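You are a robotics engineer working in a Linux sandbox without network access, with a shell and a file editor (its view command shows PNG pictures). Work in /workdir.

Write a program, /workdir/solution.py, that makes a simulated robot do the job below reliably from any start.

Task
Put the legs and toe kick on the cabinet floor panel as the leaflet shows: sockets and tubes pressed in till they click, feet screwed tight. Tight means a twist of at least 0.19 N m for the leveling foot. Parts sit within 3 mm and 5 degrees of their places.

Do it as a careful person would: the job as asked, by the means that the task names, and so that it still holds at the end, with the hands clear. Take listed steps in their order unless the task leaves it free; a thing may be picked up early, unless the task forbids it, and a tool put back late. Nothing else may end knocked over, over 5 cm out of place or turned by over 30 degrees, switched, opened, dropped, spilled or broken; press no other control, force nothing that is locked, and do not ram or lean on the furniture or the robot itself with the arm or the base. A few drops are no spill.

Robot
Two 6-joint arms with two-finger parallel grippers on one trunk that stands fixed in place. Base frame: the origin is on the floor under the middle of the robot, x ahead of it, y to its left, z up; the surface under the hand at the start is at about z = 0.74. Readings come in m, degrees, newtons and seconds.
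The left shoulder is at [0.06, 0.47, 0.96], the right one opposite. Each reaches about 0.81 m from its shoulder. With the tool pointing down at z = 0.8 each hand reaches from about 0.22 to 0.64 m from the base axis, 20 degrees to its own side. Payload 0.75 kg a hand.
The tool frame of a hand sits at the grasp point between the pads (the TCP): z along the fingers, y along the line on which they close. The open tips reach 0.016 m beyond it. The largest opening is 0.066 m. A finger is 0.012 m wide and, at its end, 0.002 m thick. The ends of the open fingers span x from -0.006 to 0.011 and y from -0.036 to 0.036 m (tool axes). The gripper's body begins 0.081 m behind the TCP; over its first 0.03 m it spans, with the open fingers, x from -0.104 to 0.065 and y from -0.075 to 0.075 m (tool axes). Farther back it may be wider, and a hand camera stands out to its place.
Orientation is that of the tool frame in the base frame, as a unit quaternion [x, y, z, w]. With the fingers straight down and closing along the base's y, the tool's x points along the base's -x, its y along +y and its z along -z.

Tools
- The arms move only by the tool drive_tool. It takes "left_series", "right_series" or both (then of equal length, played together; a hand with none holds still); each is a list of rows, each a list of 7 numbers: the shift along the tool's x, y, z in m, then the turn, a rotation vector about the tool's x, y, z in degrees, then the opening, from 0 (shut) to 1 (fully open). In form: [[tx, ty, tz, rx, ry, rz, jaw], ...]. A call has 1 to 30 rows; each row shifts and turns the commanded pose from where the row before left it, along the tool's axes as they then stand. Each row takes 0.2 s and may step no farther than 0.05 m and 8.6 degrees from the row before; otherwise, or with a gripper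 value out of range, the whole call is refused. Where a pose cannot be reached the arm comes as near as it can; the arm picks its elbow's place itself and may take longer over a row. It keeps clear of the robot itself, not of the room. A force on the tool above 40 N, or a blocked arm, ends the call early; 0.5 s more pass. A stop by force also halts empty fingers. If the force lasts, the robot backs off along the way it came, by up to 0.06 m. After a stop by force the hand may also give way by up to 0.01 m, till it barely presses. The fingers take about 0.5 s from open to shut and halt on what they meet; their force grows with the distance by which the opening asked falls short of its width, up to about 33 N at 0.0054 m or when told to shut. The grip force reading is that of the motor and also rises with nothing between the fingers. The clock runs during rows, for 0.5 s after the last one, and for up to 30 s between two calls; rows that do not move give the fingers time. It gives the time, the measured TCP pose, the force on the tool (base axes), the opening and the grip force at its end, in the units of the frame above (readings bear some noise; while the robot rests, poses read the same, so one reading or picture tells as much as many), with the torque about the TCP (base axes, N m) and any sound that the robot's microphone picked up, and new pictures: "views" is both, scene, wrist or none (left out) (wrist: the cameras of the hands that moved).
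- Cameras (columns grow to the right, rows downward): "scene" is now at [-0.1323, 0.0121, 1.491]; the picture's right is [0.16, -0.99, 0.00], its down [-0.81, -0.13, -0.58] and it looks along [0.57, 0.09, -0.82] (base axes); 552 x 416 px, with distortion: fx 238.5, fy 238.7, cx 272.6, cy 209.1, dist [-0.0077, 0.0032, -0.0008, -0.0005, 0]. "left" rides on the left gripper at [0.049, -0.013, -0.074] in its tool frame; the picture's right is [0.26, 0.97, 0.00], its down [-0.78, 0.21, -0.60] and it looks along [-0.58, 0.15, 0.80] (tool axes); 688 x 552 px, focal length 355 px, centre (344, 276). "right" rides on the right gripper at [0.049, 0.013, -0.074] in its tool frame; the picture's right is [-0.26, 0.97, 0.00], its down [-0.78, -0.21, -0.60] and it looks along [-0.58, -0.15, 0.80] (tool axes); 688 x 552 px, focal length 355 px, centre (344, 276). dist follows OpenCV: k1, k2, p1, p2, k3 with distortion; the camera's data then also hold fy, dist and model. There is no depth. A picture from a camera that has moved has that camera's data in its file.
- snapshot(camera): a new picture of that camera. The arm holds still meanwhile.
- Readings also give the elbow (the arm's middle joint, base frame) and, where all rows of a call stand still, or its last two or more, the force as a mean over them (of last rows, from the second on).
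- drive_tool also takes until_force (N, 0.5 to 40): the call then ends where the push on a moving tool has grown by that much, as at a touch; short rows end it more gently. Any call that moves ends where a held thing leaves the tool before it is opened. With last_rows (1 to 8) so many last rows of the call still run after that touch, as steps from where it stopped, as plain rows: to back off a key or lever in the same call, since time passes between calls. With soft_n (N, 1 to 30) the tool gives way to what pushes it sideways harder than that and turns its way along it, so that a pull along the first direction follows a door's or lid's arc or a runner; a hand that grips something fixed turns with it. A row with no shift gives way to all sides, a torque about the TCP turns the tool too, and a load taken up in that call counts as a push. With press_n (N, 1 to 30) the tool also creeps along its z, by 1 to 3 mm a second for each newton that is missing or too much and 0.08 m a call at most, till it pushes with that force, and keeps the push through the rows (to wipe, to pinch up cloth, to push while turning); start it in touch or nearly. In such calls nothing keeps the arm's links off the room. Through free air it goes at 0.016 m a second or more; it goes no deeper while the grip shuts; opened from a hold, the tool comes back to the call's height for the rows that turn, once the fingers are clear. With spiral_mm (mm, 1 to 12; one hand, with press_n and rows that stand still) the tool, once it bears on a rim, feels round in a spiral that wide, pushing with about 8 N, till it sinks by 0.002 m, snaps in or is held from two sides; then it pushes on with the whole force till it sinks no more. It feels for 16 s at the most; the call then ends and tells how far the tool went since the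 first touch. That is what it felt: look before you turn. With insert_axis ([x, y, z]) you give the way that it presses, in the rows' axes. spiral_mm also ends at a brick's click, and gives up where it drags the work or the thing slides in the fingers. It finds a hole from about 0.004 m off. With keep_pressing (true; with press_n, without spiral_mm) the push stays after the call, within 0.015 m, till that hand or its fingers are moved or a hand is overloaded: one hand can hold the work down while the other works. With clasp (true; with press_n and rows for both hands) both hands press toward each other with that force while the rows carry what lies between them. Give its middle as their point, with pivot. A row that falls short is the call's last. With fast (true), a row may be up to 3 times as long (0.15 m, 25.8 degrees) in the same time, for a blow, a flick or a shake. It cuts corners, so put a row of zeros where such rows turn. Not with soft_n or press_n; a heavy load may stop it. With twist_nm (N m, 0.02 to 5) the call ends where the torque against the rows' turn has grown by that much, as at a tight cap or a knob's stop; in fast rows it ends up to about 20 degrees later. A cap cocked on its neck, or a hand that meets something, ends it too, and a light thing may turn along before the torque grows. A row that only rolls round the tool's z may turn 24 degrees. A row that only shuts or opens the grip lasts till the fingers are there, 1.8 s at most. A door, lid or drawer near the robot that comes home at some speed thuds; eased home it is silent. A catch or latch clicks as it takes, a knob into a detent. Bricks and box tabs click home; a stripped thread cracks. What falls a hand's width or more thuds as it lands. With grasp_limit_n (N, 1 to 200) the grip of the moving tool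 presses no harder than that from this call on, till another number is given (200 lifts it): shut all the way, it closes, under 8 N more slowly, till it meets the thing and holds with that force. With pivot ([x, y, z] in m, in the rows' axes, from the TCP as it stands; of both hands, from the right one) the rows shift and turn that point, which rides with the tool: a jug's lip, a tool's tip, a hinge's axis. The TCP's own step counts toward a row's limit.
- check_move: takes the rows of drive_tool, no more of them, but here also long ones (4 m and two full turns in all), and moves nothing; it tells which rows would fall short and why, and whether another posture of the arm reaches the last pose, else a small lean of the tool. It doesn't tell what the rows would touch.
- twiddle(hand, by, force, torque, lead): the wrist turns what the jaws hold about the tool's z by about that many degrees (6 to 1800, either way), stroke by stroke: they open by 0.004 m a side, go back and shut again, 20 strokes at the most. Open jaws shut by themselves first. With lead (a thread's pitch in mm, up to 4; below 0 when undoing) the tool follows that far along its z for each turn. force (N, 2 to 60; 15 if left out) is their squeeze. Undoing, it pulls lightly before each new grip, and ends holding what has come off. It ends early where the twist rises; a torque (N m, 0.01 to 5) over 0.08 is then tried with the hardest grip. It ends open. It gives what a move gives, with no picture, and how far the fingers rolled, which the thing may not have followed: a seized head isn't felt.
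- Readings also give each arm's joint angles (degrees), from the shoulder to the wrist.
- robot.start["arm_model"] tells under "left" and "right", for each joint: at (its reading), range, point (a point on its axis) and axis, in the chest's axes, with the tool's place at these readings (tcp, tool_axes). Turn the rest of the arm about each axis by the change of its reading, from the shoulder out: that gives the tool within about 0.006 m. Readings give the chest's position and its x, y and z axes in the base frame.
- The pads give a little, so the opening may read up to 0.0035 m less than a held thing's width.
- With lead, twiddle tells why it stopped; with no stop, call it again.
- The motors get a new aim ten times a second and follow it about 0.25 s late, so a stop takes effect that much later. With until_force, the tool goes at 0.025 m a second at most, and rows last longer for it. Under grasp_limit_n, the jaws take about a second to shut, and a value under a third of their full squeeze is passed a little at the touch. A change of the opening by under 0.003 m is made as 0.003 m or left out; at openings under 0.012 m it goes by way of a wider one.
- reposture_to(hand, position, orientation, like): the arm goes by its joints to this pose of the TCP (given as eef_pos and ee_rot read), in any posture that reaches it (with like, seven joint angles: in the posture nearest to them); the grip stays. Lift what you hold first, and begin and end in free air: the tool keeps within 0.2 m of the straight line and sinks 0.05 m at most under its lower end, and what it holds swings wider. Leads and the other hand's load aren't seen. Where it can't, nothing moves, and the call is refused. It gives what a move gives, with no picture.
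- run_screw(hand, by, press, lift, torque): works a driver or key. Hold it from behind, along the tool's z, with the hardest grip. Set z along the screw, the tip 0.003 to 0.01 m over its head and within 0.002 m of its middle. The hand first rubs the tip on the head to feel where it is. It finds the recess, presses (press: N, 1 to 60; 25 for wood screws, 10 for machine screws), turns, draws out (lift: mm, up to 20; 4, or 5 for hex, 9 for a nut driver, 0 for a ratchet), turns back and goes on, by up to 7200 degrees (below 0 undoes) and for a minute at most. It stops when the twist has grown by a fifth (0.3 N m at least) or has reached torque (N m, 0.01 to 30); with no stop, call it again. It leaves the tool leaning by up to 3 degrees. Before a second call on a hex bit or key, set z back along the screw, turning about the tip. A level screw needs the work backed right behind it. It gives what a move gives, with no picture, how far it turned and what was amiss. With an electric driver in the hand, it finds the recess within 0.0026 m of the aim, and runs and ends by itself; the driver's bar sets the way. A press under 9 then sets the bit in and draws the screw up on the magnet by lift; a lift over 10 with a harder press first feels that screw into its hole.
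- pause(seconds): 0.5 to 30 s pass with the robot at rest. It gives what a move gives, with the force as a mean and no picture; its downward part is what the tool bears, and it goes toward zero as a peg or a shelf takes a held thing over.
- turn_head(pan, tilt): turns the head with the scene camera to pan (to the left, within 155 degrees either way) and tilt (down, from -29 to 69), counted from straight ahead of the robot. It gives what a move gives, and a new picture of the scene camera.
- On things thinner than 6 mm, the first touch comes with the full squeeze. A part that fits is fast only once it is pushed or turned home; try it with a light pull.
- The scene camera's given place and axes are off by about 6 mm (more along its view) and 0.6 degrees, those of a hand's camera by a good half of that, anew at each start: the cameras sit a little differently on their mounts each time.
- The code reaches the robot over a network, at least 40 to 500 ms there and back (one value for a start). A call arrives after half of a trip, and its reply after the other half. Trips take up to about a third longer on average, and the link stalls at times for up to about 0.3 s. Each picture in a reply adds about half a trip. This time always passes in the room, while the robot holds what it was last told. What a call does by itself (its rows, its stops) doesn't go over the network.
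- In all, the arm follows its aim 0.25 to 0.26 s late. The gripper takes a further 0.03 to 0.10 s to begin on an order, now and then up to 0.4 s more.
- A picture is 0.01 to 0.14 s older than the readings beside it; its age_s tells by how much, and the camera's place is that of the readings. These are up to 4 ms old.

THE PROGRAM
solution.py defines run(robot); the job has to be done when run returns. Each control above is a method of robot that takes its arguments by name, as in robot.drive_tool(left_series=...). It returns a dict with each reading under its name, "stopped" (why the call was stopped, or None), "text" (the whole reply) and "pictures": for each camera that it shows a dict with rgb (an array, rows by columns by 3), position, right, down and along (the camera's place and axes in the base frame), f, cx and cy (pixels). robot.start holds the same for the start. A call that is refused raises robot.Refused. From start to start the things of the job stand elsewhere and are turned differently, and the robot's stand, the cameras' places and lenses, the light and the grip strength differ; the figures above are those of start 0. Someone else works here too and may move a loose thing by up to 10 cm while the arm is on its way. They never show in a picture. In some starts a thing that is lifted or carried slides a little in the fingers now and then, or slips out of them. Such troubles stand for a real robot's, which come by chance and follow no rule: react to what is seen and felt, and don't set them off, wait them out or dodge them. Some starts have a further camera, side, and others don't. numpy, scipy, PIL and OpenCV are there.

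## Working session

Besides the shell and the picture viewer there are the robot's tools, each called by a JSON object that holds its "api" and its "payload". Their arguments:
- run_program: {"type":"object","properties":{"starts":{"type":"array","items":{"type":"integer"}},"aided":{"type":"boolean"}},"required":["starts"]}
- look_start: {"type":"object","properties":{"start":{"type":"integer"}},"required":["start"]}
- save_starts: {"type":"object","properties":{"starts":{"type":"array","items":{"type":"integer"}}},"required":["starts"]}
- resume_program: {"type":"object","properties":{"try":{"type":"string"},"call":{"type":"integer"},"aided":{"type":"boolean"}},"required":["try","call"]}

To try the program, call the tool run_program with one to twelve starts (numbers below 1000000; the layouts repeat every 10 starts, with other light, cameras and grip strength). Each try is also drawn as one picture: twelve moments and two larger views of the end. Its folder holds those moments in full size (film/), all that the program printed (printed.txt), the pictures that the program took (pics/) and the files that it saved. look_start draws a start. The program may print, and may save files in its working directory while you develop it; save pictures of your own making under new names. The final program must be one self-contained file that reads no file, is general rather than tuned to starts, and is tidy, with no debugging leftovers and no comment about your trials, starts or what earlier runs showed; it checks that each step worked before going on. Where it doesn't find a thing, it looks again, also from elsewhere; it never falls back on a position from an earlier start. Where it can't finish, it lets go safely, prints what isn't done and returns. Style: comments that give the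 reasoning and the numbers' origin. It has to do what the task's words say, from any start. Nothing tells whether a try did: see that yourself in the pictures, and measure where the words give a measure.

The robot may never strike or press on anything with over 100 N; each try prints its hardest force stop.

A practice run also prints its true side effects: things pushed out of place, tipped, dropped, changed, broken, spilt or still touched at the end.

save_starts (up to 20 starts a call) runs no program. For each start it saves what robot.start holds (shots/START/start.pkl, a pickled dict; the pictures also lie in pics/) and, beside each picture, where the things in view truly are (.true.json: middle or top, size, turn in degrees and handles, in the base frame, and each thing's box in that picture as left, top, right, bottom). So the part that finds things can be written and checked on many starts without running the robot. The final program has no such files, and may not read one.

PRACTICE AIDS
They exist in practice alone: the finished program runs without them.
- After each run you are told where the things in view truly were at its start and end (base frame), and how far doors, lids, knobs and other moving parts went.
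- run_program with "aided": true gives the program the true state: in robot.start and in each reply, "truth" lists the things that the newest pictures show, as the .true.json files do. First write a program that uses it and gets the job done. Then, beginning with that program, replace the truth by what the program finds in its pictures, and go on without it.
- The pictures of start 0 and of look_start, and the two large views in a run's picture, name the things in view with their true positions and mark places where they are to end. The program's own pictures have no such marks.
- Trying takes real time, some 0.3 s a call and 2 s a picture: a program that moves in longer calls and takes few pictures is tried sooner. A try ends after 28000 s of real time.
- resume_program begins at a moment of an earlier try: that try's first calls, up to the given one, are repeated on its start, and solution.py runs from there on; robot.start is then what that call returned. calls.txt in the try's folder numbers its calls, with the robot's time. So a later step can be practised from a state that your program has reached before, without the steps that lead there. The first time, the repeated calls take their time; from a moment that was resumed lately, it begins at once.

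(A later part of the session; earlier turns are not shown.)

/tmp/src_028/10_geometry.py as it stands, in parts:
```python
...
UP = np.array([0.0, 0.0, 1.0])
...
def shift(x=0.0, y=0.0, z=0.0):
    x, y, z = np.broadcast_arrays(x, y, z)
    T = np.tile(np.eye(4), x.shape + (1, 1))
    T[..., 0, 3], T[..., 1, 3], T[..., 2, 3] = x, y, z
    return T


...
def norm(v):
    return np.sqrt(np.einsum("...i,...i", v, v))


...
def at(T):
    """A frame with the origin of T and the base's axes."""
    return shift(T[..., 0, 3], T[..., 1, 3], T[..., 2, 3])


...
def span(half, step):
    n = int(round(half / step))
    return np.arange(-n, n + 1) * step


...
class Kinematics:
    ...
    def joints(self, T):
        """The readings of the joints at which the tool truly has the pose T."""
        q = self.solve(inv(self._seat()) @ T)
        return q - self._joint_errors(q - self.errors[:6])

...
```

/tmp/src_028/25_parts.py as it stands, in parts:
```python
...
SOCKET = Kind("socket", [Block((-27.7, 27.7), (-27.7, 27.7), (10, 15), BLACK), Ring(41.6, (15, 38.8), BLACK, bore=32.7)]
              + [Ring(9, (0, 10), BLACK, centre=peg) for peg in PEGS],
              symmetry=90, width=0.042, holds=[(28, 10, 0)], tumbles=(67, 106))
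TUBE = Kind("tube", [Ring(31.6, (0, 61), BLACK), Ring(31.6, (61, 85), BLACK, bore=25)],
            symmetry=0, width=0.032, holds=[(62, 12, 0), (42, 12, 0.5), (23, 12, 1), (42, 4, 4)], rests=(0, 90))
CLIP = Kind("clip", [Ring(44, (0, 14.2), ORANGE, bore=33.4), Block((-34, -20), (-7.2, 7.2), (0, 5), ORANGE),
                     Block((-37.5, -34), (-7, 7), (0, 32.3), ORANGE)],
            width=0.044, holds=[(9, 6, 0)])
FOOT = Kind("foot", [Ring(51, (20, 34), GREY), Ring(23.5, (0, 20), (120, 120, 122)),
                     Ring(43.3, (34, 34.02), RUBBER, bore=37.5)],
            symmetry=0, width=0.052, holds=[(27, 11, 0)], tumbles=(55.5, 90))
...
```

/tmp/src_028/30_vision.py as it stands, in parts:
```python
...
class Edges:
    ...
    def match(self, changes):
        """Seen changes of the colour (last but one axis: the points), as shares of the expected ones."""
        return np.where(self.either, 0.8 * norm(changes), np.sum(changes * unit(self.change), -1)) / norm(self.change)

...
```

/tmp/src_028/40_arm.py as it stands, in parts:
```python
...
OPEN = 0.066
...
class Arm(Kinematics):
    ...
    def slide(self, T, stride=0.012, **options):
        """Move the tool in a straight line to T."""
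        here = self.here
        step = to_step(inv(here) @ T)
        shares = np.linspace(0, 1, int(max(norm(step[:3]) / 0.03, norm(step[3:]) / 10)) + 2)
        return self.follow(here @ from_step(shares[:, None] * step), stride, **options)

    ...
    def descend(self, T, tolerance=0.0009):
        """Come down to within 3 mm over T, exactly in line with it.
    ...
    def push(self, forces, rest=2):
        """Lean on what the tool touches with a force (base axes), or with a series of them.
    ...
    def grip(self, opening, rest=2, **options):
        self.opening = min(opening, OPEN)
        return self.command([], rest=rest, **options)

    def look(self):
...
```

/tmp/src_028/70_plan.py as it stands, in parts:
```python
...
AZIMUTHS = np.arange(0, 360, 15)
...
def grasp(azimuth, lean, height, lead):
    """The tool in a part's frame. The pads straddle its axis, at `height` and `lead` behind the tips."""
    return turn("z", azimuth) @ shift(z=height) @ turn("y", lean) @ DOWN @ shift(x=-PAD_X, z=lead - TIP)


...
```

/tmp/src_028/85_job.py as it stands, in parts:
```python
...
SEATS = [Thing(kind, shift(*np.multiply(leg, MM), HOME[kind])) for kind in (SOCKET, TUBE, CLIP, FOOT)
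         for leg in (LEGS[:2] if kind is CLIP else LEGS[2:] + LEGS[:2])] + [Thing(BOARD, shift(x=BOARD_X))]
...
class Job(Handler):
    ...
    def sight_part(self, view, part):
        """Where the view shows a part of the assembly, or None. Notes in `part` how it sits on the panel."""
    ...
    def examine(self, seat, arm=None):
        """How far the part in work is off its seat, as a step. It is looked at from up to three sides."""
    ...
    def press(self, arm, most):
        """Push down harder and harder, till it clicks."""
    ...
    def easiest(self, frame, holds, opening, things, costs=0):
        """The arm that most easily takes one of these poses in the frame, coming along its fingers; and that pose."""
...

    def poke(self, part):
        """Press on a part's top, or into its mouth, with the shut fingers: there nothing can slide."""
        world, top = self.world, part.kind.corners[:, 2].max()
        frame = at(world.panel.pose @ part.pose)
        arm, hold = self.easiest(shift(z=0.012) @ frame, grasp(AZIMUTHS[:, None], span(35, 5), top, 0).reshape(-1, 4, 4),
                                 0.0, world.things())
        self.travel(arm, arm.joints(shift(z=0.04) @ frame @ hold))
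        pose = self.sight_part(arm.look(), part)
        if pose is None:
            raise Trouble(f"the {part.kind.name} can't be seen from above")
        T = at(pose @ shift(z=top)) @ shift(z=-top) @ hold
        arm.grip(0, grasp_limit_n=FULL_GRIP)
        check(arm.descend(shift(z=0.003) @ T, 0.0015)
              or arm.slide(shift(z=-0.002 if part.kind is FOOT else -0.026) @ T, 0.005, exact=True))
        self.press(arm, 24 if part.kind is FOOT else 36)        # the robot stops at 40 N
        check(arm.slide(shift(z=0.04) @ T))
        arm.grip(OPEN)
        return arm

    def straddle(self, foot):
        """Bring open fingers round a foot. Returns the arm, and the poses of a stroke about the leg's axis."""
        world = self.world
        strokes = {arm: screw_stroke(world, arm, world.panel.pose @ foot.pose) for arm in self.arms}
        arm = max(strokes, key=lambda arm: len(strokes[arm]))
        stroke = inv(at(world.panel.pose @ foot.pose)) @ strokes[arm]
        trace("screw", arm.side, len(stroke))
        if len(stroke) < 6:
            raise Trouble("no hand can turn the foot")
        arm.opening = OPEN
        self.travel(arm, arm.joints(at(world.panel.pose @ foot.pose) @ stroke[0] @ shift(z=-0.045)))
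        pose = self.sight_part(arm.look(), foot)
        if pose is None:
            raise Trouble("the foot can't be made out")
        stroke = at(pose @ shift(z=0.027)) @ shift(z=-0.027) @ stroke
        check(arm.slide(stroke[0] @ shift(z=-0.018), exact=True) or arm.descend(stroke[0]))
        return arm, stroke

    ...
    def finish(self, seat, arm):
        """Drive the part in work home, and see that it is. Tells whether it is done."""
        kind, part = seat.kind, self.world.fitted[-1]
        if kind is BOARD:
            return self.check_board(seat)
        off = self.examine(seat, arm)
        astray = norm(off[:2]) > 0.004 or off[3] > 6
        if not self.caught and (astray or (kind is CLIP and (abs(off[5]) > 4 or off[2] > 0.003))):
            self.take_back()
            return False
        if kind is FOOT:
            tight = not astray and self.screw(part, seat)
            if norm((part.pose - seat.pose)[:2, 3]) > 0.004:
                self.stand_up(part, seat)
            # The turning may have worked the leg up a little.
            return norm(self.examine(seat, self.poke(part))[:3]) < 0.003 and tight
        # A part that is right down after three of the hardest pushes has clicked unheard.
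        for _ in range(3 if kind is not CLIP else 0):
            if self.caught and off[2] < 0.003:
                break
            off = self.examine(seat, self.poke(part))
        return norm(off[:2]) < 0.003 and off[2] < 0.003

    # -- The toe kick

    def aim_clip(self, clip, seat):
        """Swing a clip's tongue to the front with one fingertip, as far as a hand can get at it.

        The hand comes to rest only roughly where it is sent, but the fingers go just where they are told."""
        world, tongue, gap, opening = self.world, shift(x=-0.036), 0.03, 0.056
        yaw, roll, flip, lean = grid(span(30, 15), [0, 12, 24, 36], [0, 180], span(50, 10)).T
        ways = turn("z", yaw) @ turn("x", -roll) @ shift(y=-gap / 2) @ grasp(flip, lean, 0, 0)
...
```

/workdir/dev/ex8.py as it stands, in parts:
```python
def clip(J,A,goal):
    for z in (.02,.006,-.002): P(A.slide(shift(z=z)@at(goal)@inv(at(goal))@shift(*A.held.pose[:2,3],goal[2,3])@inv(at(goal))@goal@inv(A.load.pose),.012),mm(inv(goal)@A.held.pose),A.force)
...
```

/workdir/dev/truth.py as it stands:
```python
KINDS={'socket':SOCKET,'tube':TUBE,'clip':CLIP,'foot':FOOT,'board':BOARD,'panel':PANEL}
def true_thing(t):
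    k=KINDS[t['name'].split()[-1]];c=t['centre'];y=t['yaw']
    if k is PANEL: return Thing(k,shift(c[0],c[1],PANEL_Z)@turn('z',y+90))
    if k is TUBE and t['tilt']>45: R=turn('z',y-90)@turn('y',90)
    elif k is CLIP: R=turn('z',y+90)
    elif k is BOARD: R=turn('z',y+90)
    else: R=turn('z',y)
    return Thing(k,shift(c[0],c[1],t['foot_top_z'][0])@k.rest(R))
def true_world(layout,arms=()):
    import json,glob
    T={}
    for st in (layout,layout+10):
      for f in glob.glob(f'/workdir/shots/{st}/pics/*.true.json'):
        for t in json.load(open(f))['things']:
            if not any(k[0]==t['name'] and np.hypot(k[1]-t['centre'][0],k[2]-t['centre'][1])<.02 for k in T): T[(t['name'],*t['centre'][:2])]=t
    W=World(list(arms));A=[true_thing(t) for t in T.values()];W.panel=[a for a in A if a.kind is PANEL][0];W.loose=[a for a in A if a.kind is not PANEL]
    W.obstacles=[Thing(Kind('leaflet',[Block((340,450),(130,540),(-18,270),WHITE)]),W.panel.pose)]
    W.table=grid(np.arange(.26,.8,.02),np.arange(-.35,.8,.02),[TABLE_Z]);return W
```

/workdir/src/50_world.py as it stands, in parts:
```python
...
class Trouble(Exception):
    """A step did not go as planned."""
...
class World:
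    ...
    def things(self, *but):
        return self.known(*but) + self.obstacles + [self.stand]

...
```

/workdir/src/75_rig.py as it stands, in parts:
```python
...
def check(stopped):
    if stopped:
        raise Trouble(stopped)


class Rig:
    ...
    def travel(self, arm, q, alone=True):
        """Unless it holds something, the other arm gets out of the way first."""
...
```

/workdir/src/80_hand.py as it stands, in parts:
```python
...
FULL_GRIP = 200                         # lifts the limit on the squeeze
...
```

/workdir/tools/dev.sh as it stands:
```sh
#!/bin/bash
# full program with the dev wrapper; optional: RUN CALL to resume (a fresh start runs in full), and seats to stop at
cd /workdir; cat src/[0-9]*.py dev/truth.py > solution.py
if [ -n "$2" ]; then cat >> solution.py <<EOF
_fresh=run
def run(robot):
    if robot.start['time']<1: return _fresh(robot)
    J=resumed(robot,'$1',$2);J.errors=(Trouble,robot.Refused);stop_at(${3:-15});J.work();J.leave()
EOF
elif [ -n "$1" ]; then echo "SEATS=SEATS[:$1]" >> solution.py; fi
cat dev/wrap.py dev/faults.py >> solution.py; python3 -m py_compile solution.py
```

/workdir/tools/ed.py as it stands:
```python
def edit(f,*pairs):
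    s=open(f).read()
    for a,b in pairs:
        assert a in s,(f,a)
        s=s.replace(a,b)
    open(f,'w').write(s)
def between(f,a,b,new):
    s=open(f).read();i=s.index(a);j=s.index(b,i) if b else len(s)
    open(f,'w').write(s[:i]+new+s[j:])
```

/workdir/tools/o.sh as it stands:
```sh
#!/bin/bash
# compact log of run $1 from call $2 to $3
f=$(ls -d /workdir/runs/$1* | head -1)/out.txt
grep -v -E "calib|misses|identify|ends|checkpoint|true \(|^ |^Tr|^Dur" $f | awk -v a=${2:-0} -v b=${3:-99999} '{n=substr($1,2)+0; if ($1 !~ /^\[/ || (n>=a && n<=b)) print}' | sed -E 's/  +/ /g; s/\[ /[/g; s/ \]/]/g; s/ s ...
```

```bash
cd /workdir; python3 - <<'EOF'
import glob,re,collections
H=collections.Counter()
for f in sorted(glob.glob('runs/02[3458]*/out.txt')):
    cur=[]
    for l in open(f):
        m=re.match(r'\[(\d+) \d+s\] (push (\d+) .*|DONE the (socket|tube).*|off (.*))',l)
        if not m: continue
        if m[3]: cur.append((int(m[3]),'snap' in l,'stopped' in l))
        elif m[5]: off=m[5]
        else:
            pokes=sum(c[0]==12 for c in cur)-1;sn=[c[0] for c in cur if c[1]]
            H[m[4],pokes,sn[0] if sn else None]+=1
            if not sn or pokes>1: print(f[5:16],m[1],m[2],pokes,sn,re.sub(' +',' ',off))
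            cur=[]
print(sorted(H.items(),key=str))
EOF
```

```text
023_start25 168 DONE the socket at the rear right 0 [] [ 0.5 -0.5 -0.1 0.5 0. 0.4]
024_start33 391 DONE the tube at the front left 0 [] [-0. 0. 0.1 0.7 0. -0. ]
024_start39 177 DONE the socket at the front left 1 [] [ 0. -0. 0.5 0.8 0. 0. ]
025_start40 233 DONE the tube at the rear left 0 [] [ 0.2 -0.1 -0.1 0.2 0. -0. ]
025_start42 180 DONE the socket at the rear left 0 [] [-0. 0.1 0.7 0.9 0. -0. ]
025_start46 140 DONE the socket at the rear right 2 [36] [0.1 0.2 0.7 1.3 0. 0.5]
028_start62 344 DONE the tube at the front left 1 [] [-0.1 -0.1 0.7 0.4 0. -0. ]
028_start66 127 DONE the socket at the rear right 3 [] [ 0.2 -0. 1.2 2.6 0. 0.2]
028_start68 185 DONE the socket at the front left 1 [] [-0.2 -0.1 0.3 0.3 0. -0. ]
[(('socket', 0, 18), 32), (('socket', 0, 24), 56), (('socket', 0, 30), 45), (('socket', 0, None), 2), (('socket', 1, 18), 6), (('socket', 1, 30), 6), (('socket', 1, 36), 1), (('socket', 1, None), 2), (('socket', 2, 36), 1), (('socket', 3, None), 1), (('tube', 0, 18), 69), (('tube', 0, 24), 70), (('tube', 0, 30), 3), (('tube', 0, None), 2), (('tube', 1, 18), 1), (('tube', 1, None), 1)]
```

```bash
cd /workdir; cat > /tmp/e.py <<'EOF'
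exec(open('tools/ed.py').read())
between('src/85_job.py','    def poke(self','    def straddle','''    def poke(self, part):
        """Press on a part with the fingertips, which can't slide as a grip does.

        Shut, they bear on a foot's top or in a tube's mouth. On a socket they bear on the plate beside the collar."""
        world, kind = self.world, part.kind
        height, opening = (0.015, kind.width + 0.012) if kind is SOCKET else (kind.corners[:, 2].max(), 0.0)
        frame = at(world.panel.pose @ part.pose)
        arm, hold = self.easiest(shift(z=0.012) @ frame, grasp(AZIMUTHS[:, None], span(35, 5), height, 0).reshape(-1, 4, 4),
                                 opening, world.things())
        self.travel(arm, arm.joints(shift(z=0.04) @ frame @ hold))
        pose = self.sight_part(arm.look(), part)
        if pose is None:
            raise Trouble(f"the {kind.name} can't be seen from above")
        T = at(pose @ shift(z=height)) @ shift(z=-height) @ hold
        if kind is SOCKET:
            # One that has jammed askew is pressed where it stands high: 10 mm off its middle for 2 degrees.
            across = np.cross(T[:3, 1], UP)
            T = shift(*across * np.clip(-0.3 * across @ pose[:3, 2], -0.01, 0.01)) @ T
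        arm.grip(opening, grasp_limit_n=FULL_GRIP)
        check(arm.descend(shift(z=0.003) @ T, 0.0015))
        if kind is SOCKET:
            arm.grip(kind.width + 0.002)
        check(arm.slide(shift(z=-0.026 if kind is TUBE else -0.002) @ T, 0.005, exact=True))
        self.press(arm, 24 if kind is FOOT else 36)     # the robot stops at 40 N
        arm.opening = opening
        check(arm.slide(shift(z=0.04) @ T))
        arm.grip(OPEN)
        return arm

''')
between('src/85_job.py','        # A part that is right down after','    # -- The toe kick','''        if kind is not CLIP and not (self.caught and off[2] < 0.003):
            off = self.examine(seat, self.poke(part))
        return (self.caught or kind is CLIP) and norm(off[:2]) < 0.003 and off[2] < 0.003

''')
edit('src/85_job.py',('''        off = self.examine(seat, arm)
        astray''','''        off = self.examine(seat, arm)
        astray'''))
EOF
python3 /tmp/e.py; cat >> dev/faults.py <<'EOF'
# a first press that is too weak, and askew
_pr=Job.press
def _press(s,arm,most):
    if _START in range(70,76) and most==30 and SEATS[s.done].kind is SOCKET:
        T=arm.here;a=np.random.default_rng(_START*9+s.done).uniform(0,6.28);arm.push([-12*UP+5*np.array([np.cos(a),np.sin(a),0])]);arm.push(0*UP);return
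    _pr(s,arm,most)
Job.press=_press
EOF
tools/dev.sh 4
```

```text
(no output)
```

{"api": "run_program", "payload": {"starts": [70,71,72,75], "aided": true}}

```text
start 70: the program ran to its end; ended at 381 s after 215 calls; force stops 0; side effects: none; picture: runs/029_start70/film.png
truly, at the start (base frame, m): cabinet floor panel middle [0.362, 0.261, 0.749], turned -87.0 degrees; toe kick clip middle [0.559, 0.536, 0.757], turned 7.0 degrees; toe kick clip middle [0.522, 0.626, 0.757], turned 150.0 degrees; toe kick board middle [0.54, 0.238, 0.789], turned -92.0 degrees; leg socket middle [0.41, 0.617, 0.759], turned 141.0 degrees; leg tube middle [0.46, -0.125, 0.755], turned 24.0 degrees; leveling foot middle [0.285, -0.077, 0.757], turned -24.0 degrees; leg socket middle [0.478, 0.515, 0.759], turned -111.0 degrees; leg tube middle [0.378, -0.062, 0.755], turned 160.0 degrees; leveling foot middle [0.295, -0.193, 0.757], turned -67.0 degrees; leg socket middle [0.294, 0.515, 0.759], turned -70.0 degrees; leg tube middle [0.618, 0.068, 0.755], turned -102.0 degrees; leveling foot middle [0.67, 0.21, 0.757], turned 82.0 degrees; leg socket middle [0.299, 0.673, 0.759], turned -129.0 degrees; leg tube middle [0.628, -0.092, 0.755], turned 179.0 degrees; leveling foot middle [0.283, 0.008, 0.757], turned -122.0 degrees
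truly, at the end (base frame, m): cabinet floor panel middle [0.361, 0.261, 0.749], turned -87.0 degrees; toe kick clip middle [0.559, 0.536, 0.757], turned 7.0 degrees; toe kick clip middle [0.522, 0.626, 0.757], turned 150.0 degrees; toe kick board middle [0.54, 0.238, 0.789], turned -92.0 degrees; leg socket middle [0.449, 0.13, 0.766], turned 93.0 degrees; leg tube middle [0.46, -0.125, 0.755], turned 24.0 degrees; leveling foot middle [0.285, -0.077, 0.757], turned -24.0 degrees; leg socket middle [0.301, 0.123, 0.767], turned -177.0 degrees; leg tube middle [0.378, -0.062, 0.755], turned 160.0 degrees; leveling foot middle [0.295, -0.193, 0.757], turned -67.0 degrees; leg socket middle [0.289, 0.393, 0.766], turned -87.0 degrees; leg tube middle [0.618, 0.068, 0.755], turned -102.0 degrees; leveling foot middle [0.67, 0.21, 0.757], turned 82.0 degrees; leg socket middle [0.437, 0.4, 0.766], turned -177.0 degrees; leg tube middle [0.628, -0.092, 0.755], turned 179.0 degrees; leveling foot middle [0.283, 0.008, 0.757], turned -122.0 degrees
The legs and the toe kick are on.

start 71: the program ran to its end; ended at 395 s after 210 calls; force stops 0; side effects: none; picture: runs/029_start71/film.png
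truly, at the start (base frame, m): cabinet floor panel middle [0.425, 0.2, 0.749], turned -90.0 degrees; toe kick clip middle [0.309, 0.465, 0.757], turned -108.0 degrees; toe kick clip middle [0.41, 0.454, 0.757], turned -57.0 degrees; toe kick board middle [0.642, 0.173, 0.789], turned -100.0 degrees; leg socket middle [0.445, 0.597, 0.759], turned 78.0 degrees; leg tube middle [0.324, -0.242, 0.755], turned -22.0 degrees; leveling foot middle [0.537, -0.167, 0.757], turned -157.0 degrees; leg socket middle [0.296, 0.552, 0.759], turned -86.0 degrees; leg tube middle [0.335, -0.078, 0.755], turned 76.0 degrees; leveling foot middle [0.407, -0.239, 0.757], turned 152.0 degrees; leg socket middle [0.56, 0.485, 0.759], turned 61.0 degrees; leg tube middle [0.425, -0.141, 0.755], turned -96.0 degrees; leveling foot middle [0.533, -0.077, 0.757], turned 31.0 degrees; leg socket middle [0.325, 0.688, 0.759], turned 153.0 degrees; leg tube middle [0.57, -0.279, 0.755], turned -113.0 degrees; leveling foot middle [0.639, -0.138, 0.757], turned -89.0 degrees
truly, at the end (base frame, m): cabinet floor panel middle [0.424, 0.2, 0.749], turned -90.0 degrees; toe kick clip middle [0.309, 0.465, 0.757], turned -108.0 degrees; toe kick clip middle [0.41, 0.454, 0.757], turned -57.0 degrees; toe kick board middle [0.642, 0.173, 0.789], turned -100.0 degrees; leg socket middle [0.358, 0.065, 0.767], turned 0.0 degrees; leg tube middle [0.324, -0.242, 0.755], turned -22.0 degrees; leveling foot middle [0.537, -0.167, 0.757], turned -157.0 degrees; leg socket middle [0.358, 0.335, 0.766], turned -90.0 degrees; leg tube middle [0.335, -0.078, 0.755], turned 76.0 degrees; leveling foot middle [0.407, -0.239, 0.757], turned 152.0 degrees; leg socket middle [0.506, 0.065, 0.766], turned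 0.0 degrees; leg tube middle [0.425, -0.141, 0.755], turned -96.0 degrees; leveling foot middle [0.533, -0.077, 0.757], turned 31.0 degrees; leg socket middle [0.506, 0.335, 0.767], turned 90.0 degrees; leg tube middle [0.57, -0.279, 0.755], turned -113.0 degrees; leveling foot middle [0.639, -0.138, 0.757], turned -89.0 degrees
The legs and the toe kick are on.

start 72: the program ran to its end; ended at 416 s after 225 calls; force stops 0; side effects: none; picture: runs/029_start72/film.png
truly, at the start (base frame, m): cabinet floor panel middle [0.416, 0.133, 0.749], turned -92.0 degrees; toe kick clip middle [0.385, 0.479, 0.757], turned -2.0 degrees; toe kick clip middle [0.434, 0.601, 0.757], turned -79.0 degrees; toe kick board middle [0.613, 0.223, 0.789], turned -84.0 degrees; leg socket middle [0.322, 0.388, 0.759], turned -13.0 degrees; leg tube middle [0.675, -0.247, 0.755], turned -21.0 degrees; leveling foot middle [0.412, -0.125, 0.757], turned -76.0 degrees; leg socket middle [0.299, 0.483, 0.759], turned 61.0 degrees; leg tube middle [0.599, -0.349, 0.755], turned -107.0 degrees; leveling foot middle [0.634, -0.142, 0.757], turned 113.0 degrees; leg socket middle [0.477, 0.469, 0.759], turned 83.0 degrees; leg tube middle [0.636, -0.047, 0.755], turned -104.0 degrees; leveling foot middle [0.545, -0.162, 0.757], turned -128.0 degrees; leg socket middle [0.561, 0.485, 0.759], turned 168.0 degrees; leg tube middle [0.467, -0.268, 0.755], turned 58.0 degrees; leveling foot middle [0.311, -0.202, 0.757], turned -27.0 degrees
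truly, at the end (base frame, m): cabinet floor panel middle [0.415, 0.134, 0.749], turned -92.0 degrees; toe kick clip middle [0.385, 0.479, 0.757], turned -2.0 degrees; toe kick clip middle [0.434, 0.601, 0.757], turned -79.0 degrees; toe kick board middle [0.613, 0.223, 0.789], turned -84.0 degrees; leg socket middle [0.345, 0.001, 0.767], turned -92.0 degrees; leg tube middle [0.675, -0.247, 0.755], turned -21.0 degrees; leveling foot middle [0.412, -0.125, 0.757], turned -76.0 degrees; leg socket middle [0.354, 0.271, 0.767], turned -2.0 degrees; leg tube middle [0.599, -0.349, 0.755], turned -107.0 degrees; leveling foot middle [0.634, -0.142, 0.757], turned 113.0 degrees; leg socket middle [0.502, 0.266, 0.767], turned 88.0 degrees; leg tube middle [0.636, -0.047, 0.755], turned -104.0 degrees; leveling foot middle [0.545, -0.162, 0.757], turned -128.0 degrees; leg socket middle [0.493, -0.004, 0.767], turned 178.0 degrees; leg tube middle [0.467, -0.268, 0.755], turned 58.0 degrees; leveling foot middle [0.311, -0.202, 0.757], turned -27.0 degrees
While fitting the socket at the front left: the fingers missed the socket
The legs and the toe kick are on.

start 75: the program ran to its end; ended at 418 s after 223 calls; force stops 0; side effects: none; picture: runs/029_start75/film.png
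truly, at the start (base frame, m): cabinet floor panel middle [0.425, 0.1, 0.749], turned -90.0 degrees; toe kick clip middle [0.679, 0.095, 0.757], turned 115.0 degrees; toe kick clip middle [0.505, 0.495, 0.757], turned -78.0 degrees; toe kick board middle [0.601, 0.1, 0.789], turned -90.0 degrees; leg socket middle [0.406, 0.459, 0.759], turned -68.0 degrees; leg tube middle [0.462, -0.247, 0.755], turned -152.0 degrees; leveling foot middle [0.553, -0.201, 0.757], turned -149.0 degrees; leg socket middle [0.328, 0.37, 0.759], turned -160.0 degrees; leg tube middle [0.351, -0.124, 0.755], turned 80.0 degrees; leveling foot middle [0.656, -0.146, 0.757], turned -42.0 degrees; leg socket middle [0.393, 0.608, 0.759], turned 96.0 degrees; leg tube middle [0.355, -0.179, 0.755], turned -111.0 degrees; leveling foot middle [0.331, -0.25, 0.757], turned -71.0 degrees; leg socket middle [0.538, 0.415, 0.759], turned 1.0 degrees; leg tube middle [0.351, -0.337, 0.755], turned 103.0 degrees; leveling foot middle [0.513, -0.375, 0.757], turned 39.0 degrees
truly, at the end (base frame, m): cabinet floor panel middle [0.425, 0.1, 0.749], turned -90.0 degrees; toe kick clip middle [0.505, 0.495, 0.757], turned -78.0 degrees; toe kick board middle [0.601, 0.1, 0.789], turned -90.0 degrees; leg socket middle [0.507, 0.235, 0.766], turned -90.0 degrees; leg tube middle [0.462, -0.247, 0.755], turned -152.0 degrees; leveling foot middle [0.553, -0.201, 0.757], turned -149.0 degrees; leg socket middle [0.359, 0.235, 0.767], turned -180.0 degrees; leg tube middle [0.351, -0.124, 0.755], turned 80.0 degrees; leveling foot middle [0.656, -0.146, 0.757], turned -42.0 degrees; leg socket middle [0.359, -0.035, 0.767], turned 90.0 degrees; leg tube middle [0.355, -0.179, 0.755], turned -111.0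 degrees; leveling foot middle [0.331, -0.25, 0.757], turned -71.0 degrees; leg socket middle [0.507, -0.035, 0.767], turned -90.0 degrees; leg tube middle [0.351, -0.337, 0.755], turned 103.0 degrees; leveling foot middle [0.513, -0.375, 0.757], turned 39.0 degrees
The legs and the toe kick are on.
```

```bash
cd /workdir; for s in 70 71 72 75; do grep -E "push .*snap| off |DONE" runs/029_start$s/out.txt | sed -E 's/^\[[0-9]+ [0-9]+s\] //; s/  +/ /g; s/\[ /[/g' | awk '{ if ($1=="off") printf("z%s t%s ", $4, $5); else if ($1=="push") printf("F%s ", $2); else printf("| ")} END{print ""}'; done; n=$(grep "missed" runs/029_start72/out.txt | head -1 | sed -E 's/^\[([0-9]+) .*/\1/'); tools/o.sh 029_start72 $((n-8)) $((n+14)) | cut -c1-120;  n=$(grep "missed" runs/028_start65/out.txt | head -1 | sed -E 's/^\[([0-9]+) .*/\1/'); tools/o.sh 028_start65 $((n-6)) $((n+1)) | cut -c1-120
```

```text
z4.6 t0.5 F18 z0.2 t0.1 | z5.7 t0.9 F24 z0.5 t0.7 | z5.2 t0.9 F18 z0.4 t0.2 | z6.8 t0.6 F36 z0.3 t0.4 | 
z2.6 t0.2 F24 z-0. t0.3 | z2.7 t1.1 F18 z-0. t0.8 | z5.3 t1.5 F24 z0.7 t0.5 | z5.9 t1.1 F24 z0.3 t0.9 | 
z3.7 t0.8 F24 z-0.3 t0.9 | z4.5 t0.4 F24 z0.4 t0.1 | z5.3 t0.4 F24 z0.5 t0.2 | z5.2 t0.3 F30 z0.6 t0.2 | 
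z1.2 t1.1 F12 z-1. t1.2 | z4.4 t0.3 F24 z0.1 t0.1 | z3.5 t1.5 F18 z0.8 t0.9 | z4.8 t0.9 F18 z1.2 t0.5 | 
[170 332s] seat 0.96 n 155 [0.2 0. 0.2 -0.1 0. -0.1]
[170 332s] part socket 0.77 n 133 [-0.1 0.1 -4.9 0.5 -0. 0.1]
[170 332s] off [-0.2 0.2 0.5 0.2 0. -0.1]
[170 332s] DONE the socket at the front right
[170 332s] == the socket at the front left left 1.4 True 0.0 tilts 0.0 0.0
[172 336s] take socket 0.88 n 171 [-0.6 1. 0.2 -0. -0. -0.]
[174 340s] at grasp [0. -0.1 -0.7 0.2 -0.2 -0.3] [1.5 -0.4 1.6]
[175 341s] gripped 0.0 [0.2 -0.7 0.8]
[175 341s] TROUBLE the fingers missed the socket
[181 349s] panel [(64, 0.6), (180, 0.93)]
[181 349s] board 49 1.0 True
[184 353s] tipped [] missing []
[184 353s] == the socket at the front left left 1.3 True 0.0 tilts 0.0 0.0
[186 358s] take socket 0.86 n 170 [-0.8 -0.2 -0.1 -0. -0. 0.1]
[188 362s] at grasp [0.3 0. -0.1 -0.3 -0.1 0.2] [1.2 0.9 2.4]
[189 364s] gripped 0.0394 [0.9 1. 5.7]
[113 260s] seat 0.99 n 208 [-0.6 0.6 -0.2 0. 0. 0.]
[113 260s] part socket 0.70 n 111 [0.1 -0.5 -0.1 -0.1 -0.9 -0.2]
[113 260s] off [0.4 -0.5 -0.1 0.9 0. -0.2]
[113 260s] DONE the socket at the rear right
[113 260s] == the socket at the rear left left 1.0 True 0.0 tilts 0.0 0.0
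[115 264s] take socket 0.83 n 167 [-0.3 -0.2 -0.6 0. -0. 0.]
[117 268s] at grasp [0.1 -0.3 0.2 0.1 -0. 0.1] [1. 0.2 2.4]
[118 270s] gripped 0.0 [1.6 1. 1.7]
[118 270s] TROUBLE the fingers missed the socket
<run_path>.Trouble: no board is to be found

RuntimeError: too many troubles
```

```bash
cd /workdir && ls && ls runs | tail -15 && wc -l src/*.py && cat tools/dev.sh
```

```text
__pycache__
dev
pics
runs
shots
solution.py
src
start0
tools
v
027_start59
028_start60
028_start61
028_start62
028_start63
028_start64
028_start65
028_start66
028_start67
028_start68
028_start69
029_start70
029_start71
029_start72
029_start75
   203 src/10_geometry.py
   140 src/20_shapes.py
    26 src/25_parts.py
   222 src/30_vision.py
   244 src/40_arm.py
   145 src/50_world.py
   235 src/60_find.py
   296 src/70_plan.py
   179 src/75_rig.py
   194 src/80_hand.py
   568 src/85_job.py
     6 src/90_run.py
  2458 total
#!/bin/bash
# full program with the dev wrapper; optional: RUN CALL to resume (a fresh start runs in full), and seats to stop at
cd /workdir; cat src/[0-9]*.py dev/truth.py > solution.py
if [ -n "$2" ]; then cat >> solution.py <<EOF
_fresh=run
def run(robot):
    if robot.start['time']<1: return _fresh(robot)
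    J=resumed(robot,'$1',$2);J.errors=(Trouble,robot.Refused);stop_at(${3:-15});J.work();J.leave()
EOF
elif [ -n "$1" ]; then echo "SEATS=SEATS[:$1]" >> solution.py; fi
cat dev/wrap.py dev/faults.py >> solution.py; python3 -m py_compile solution.py
```

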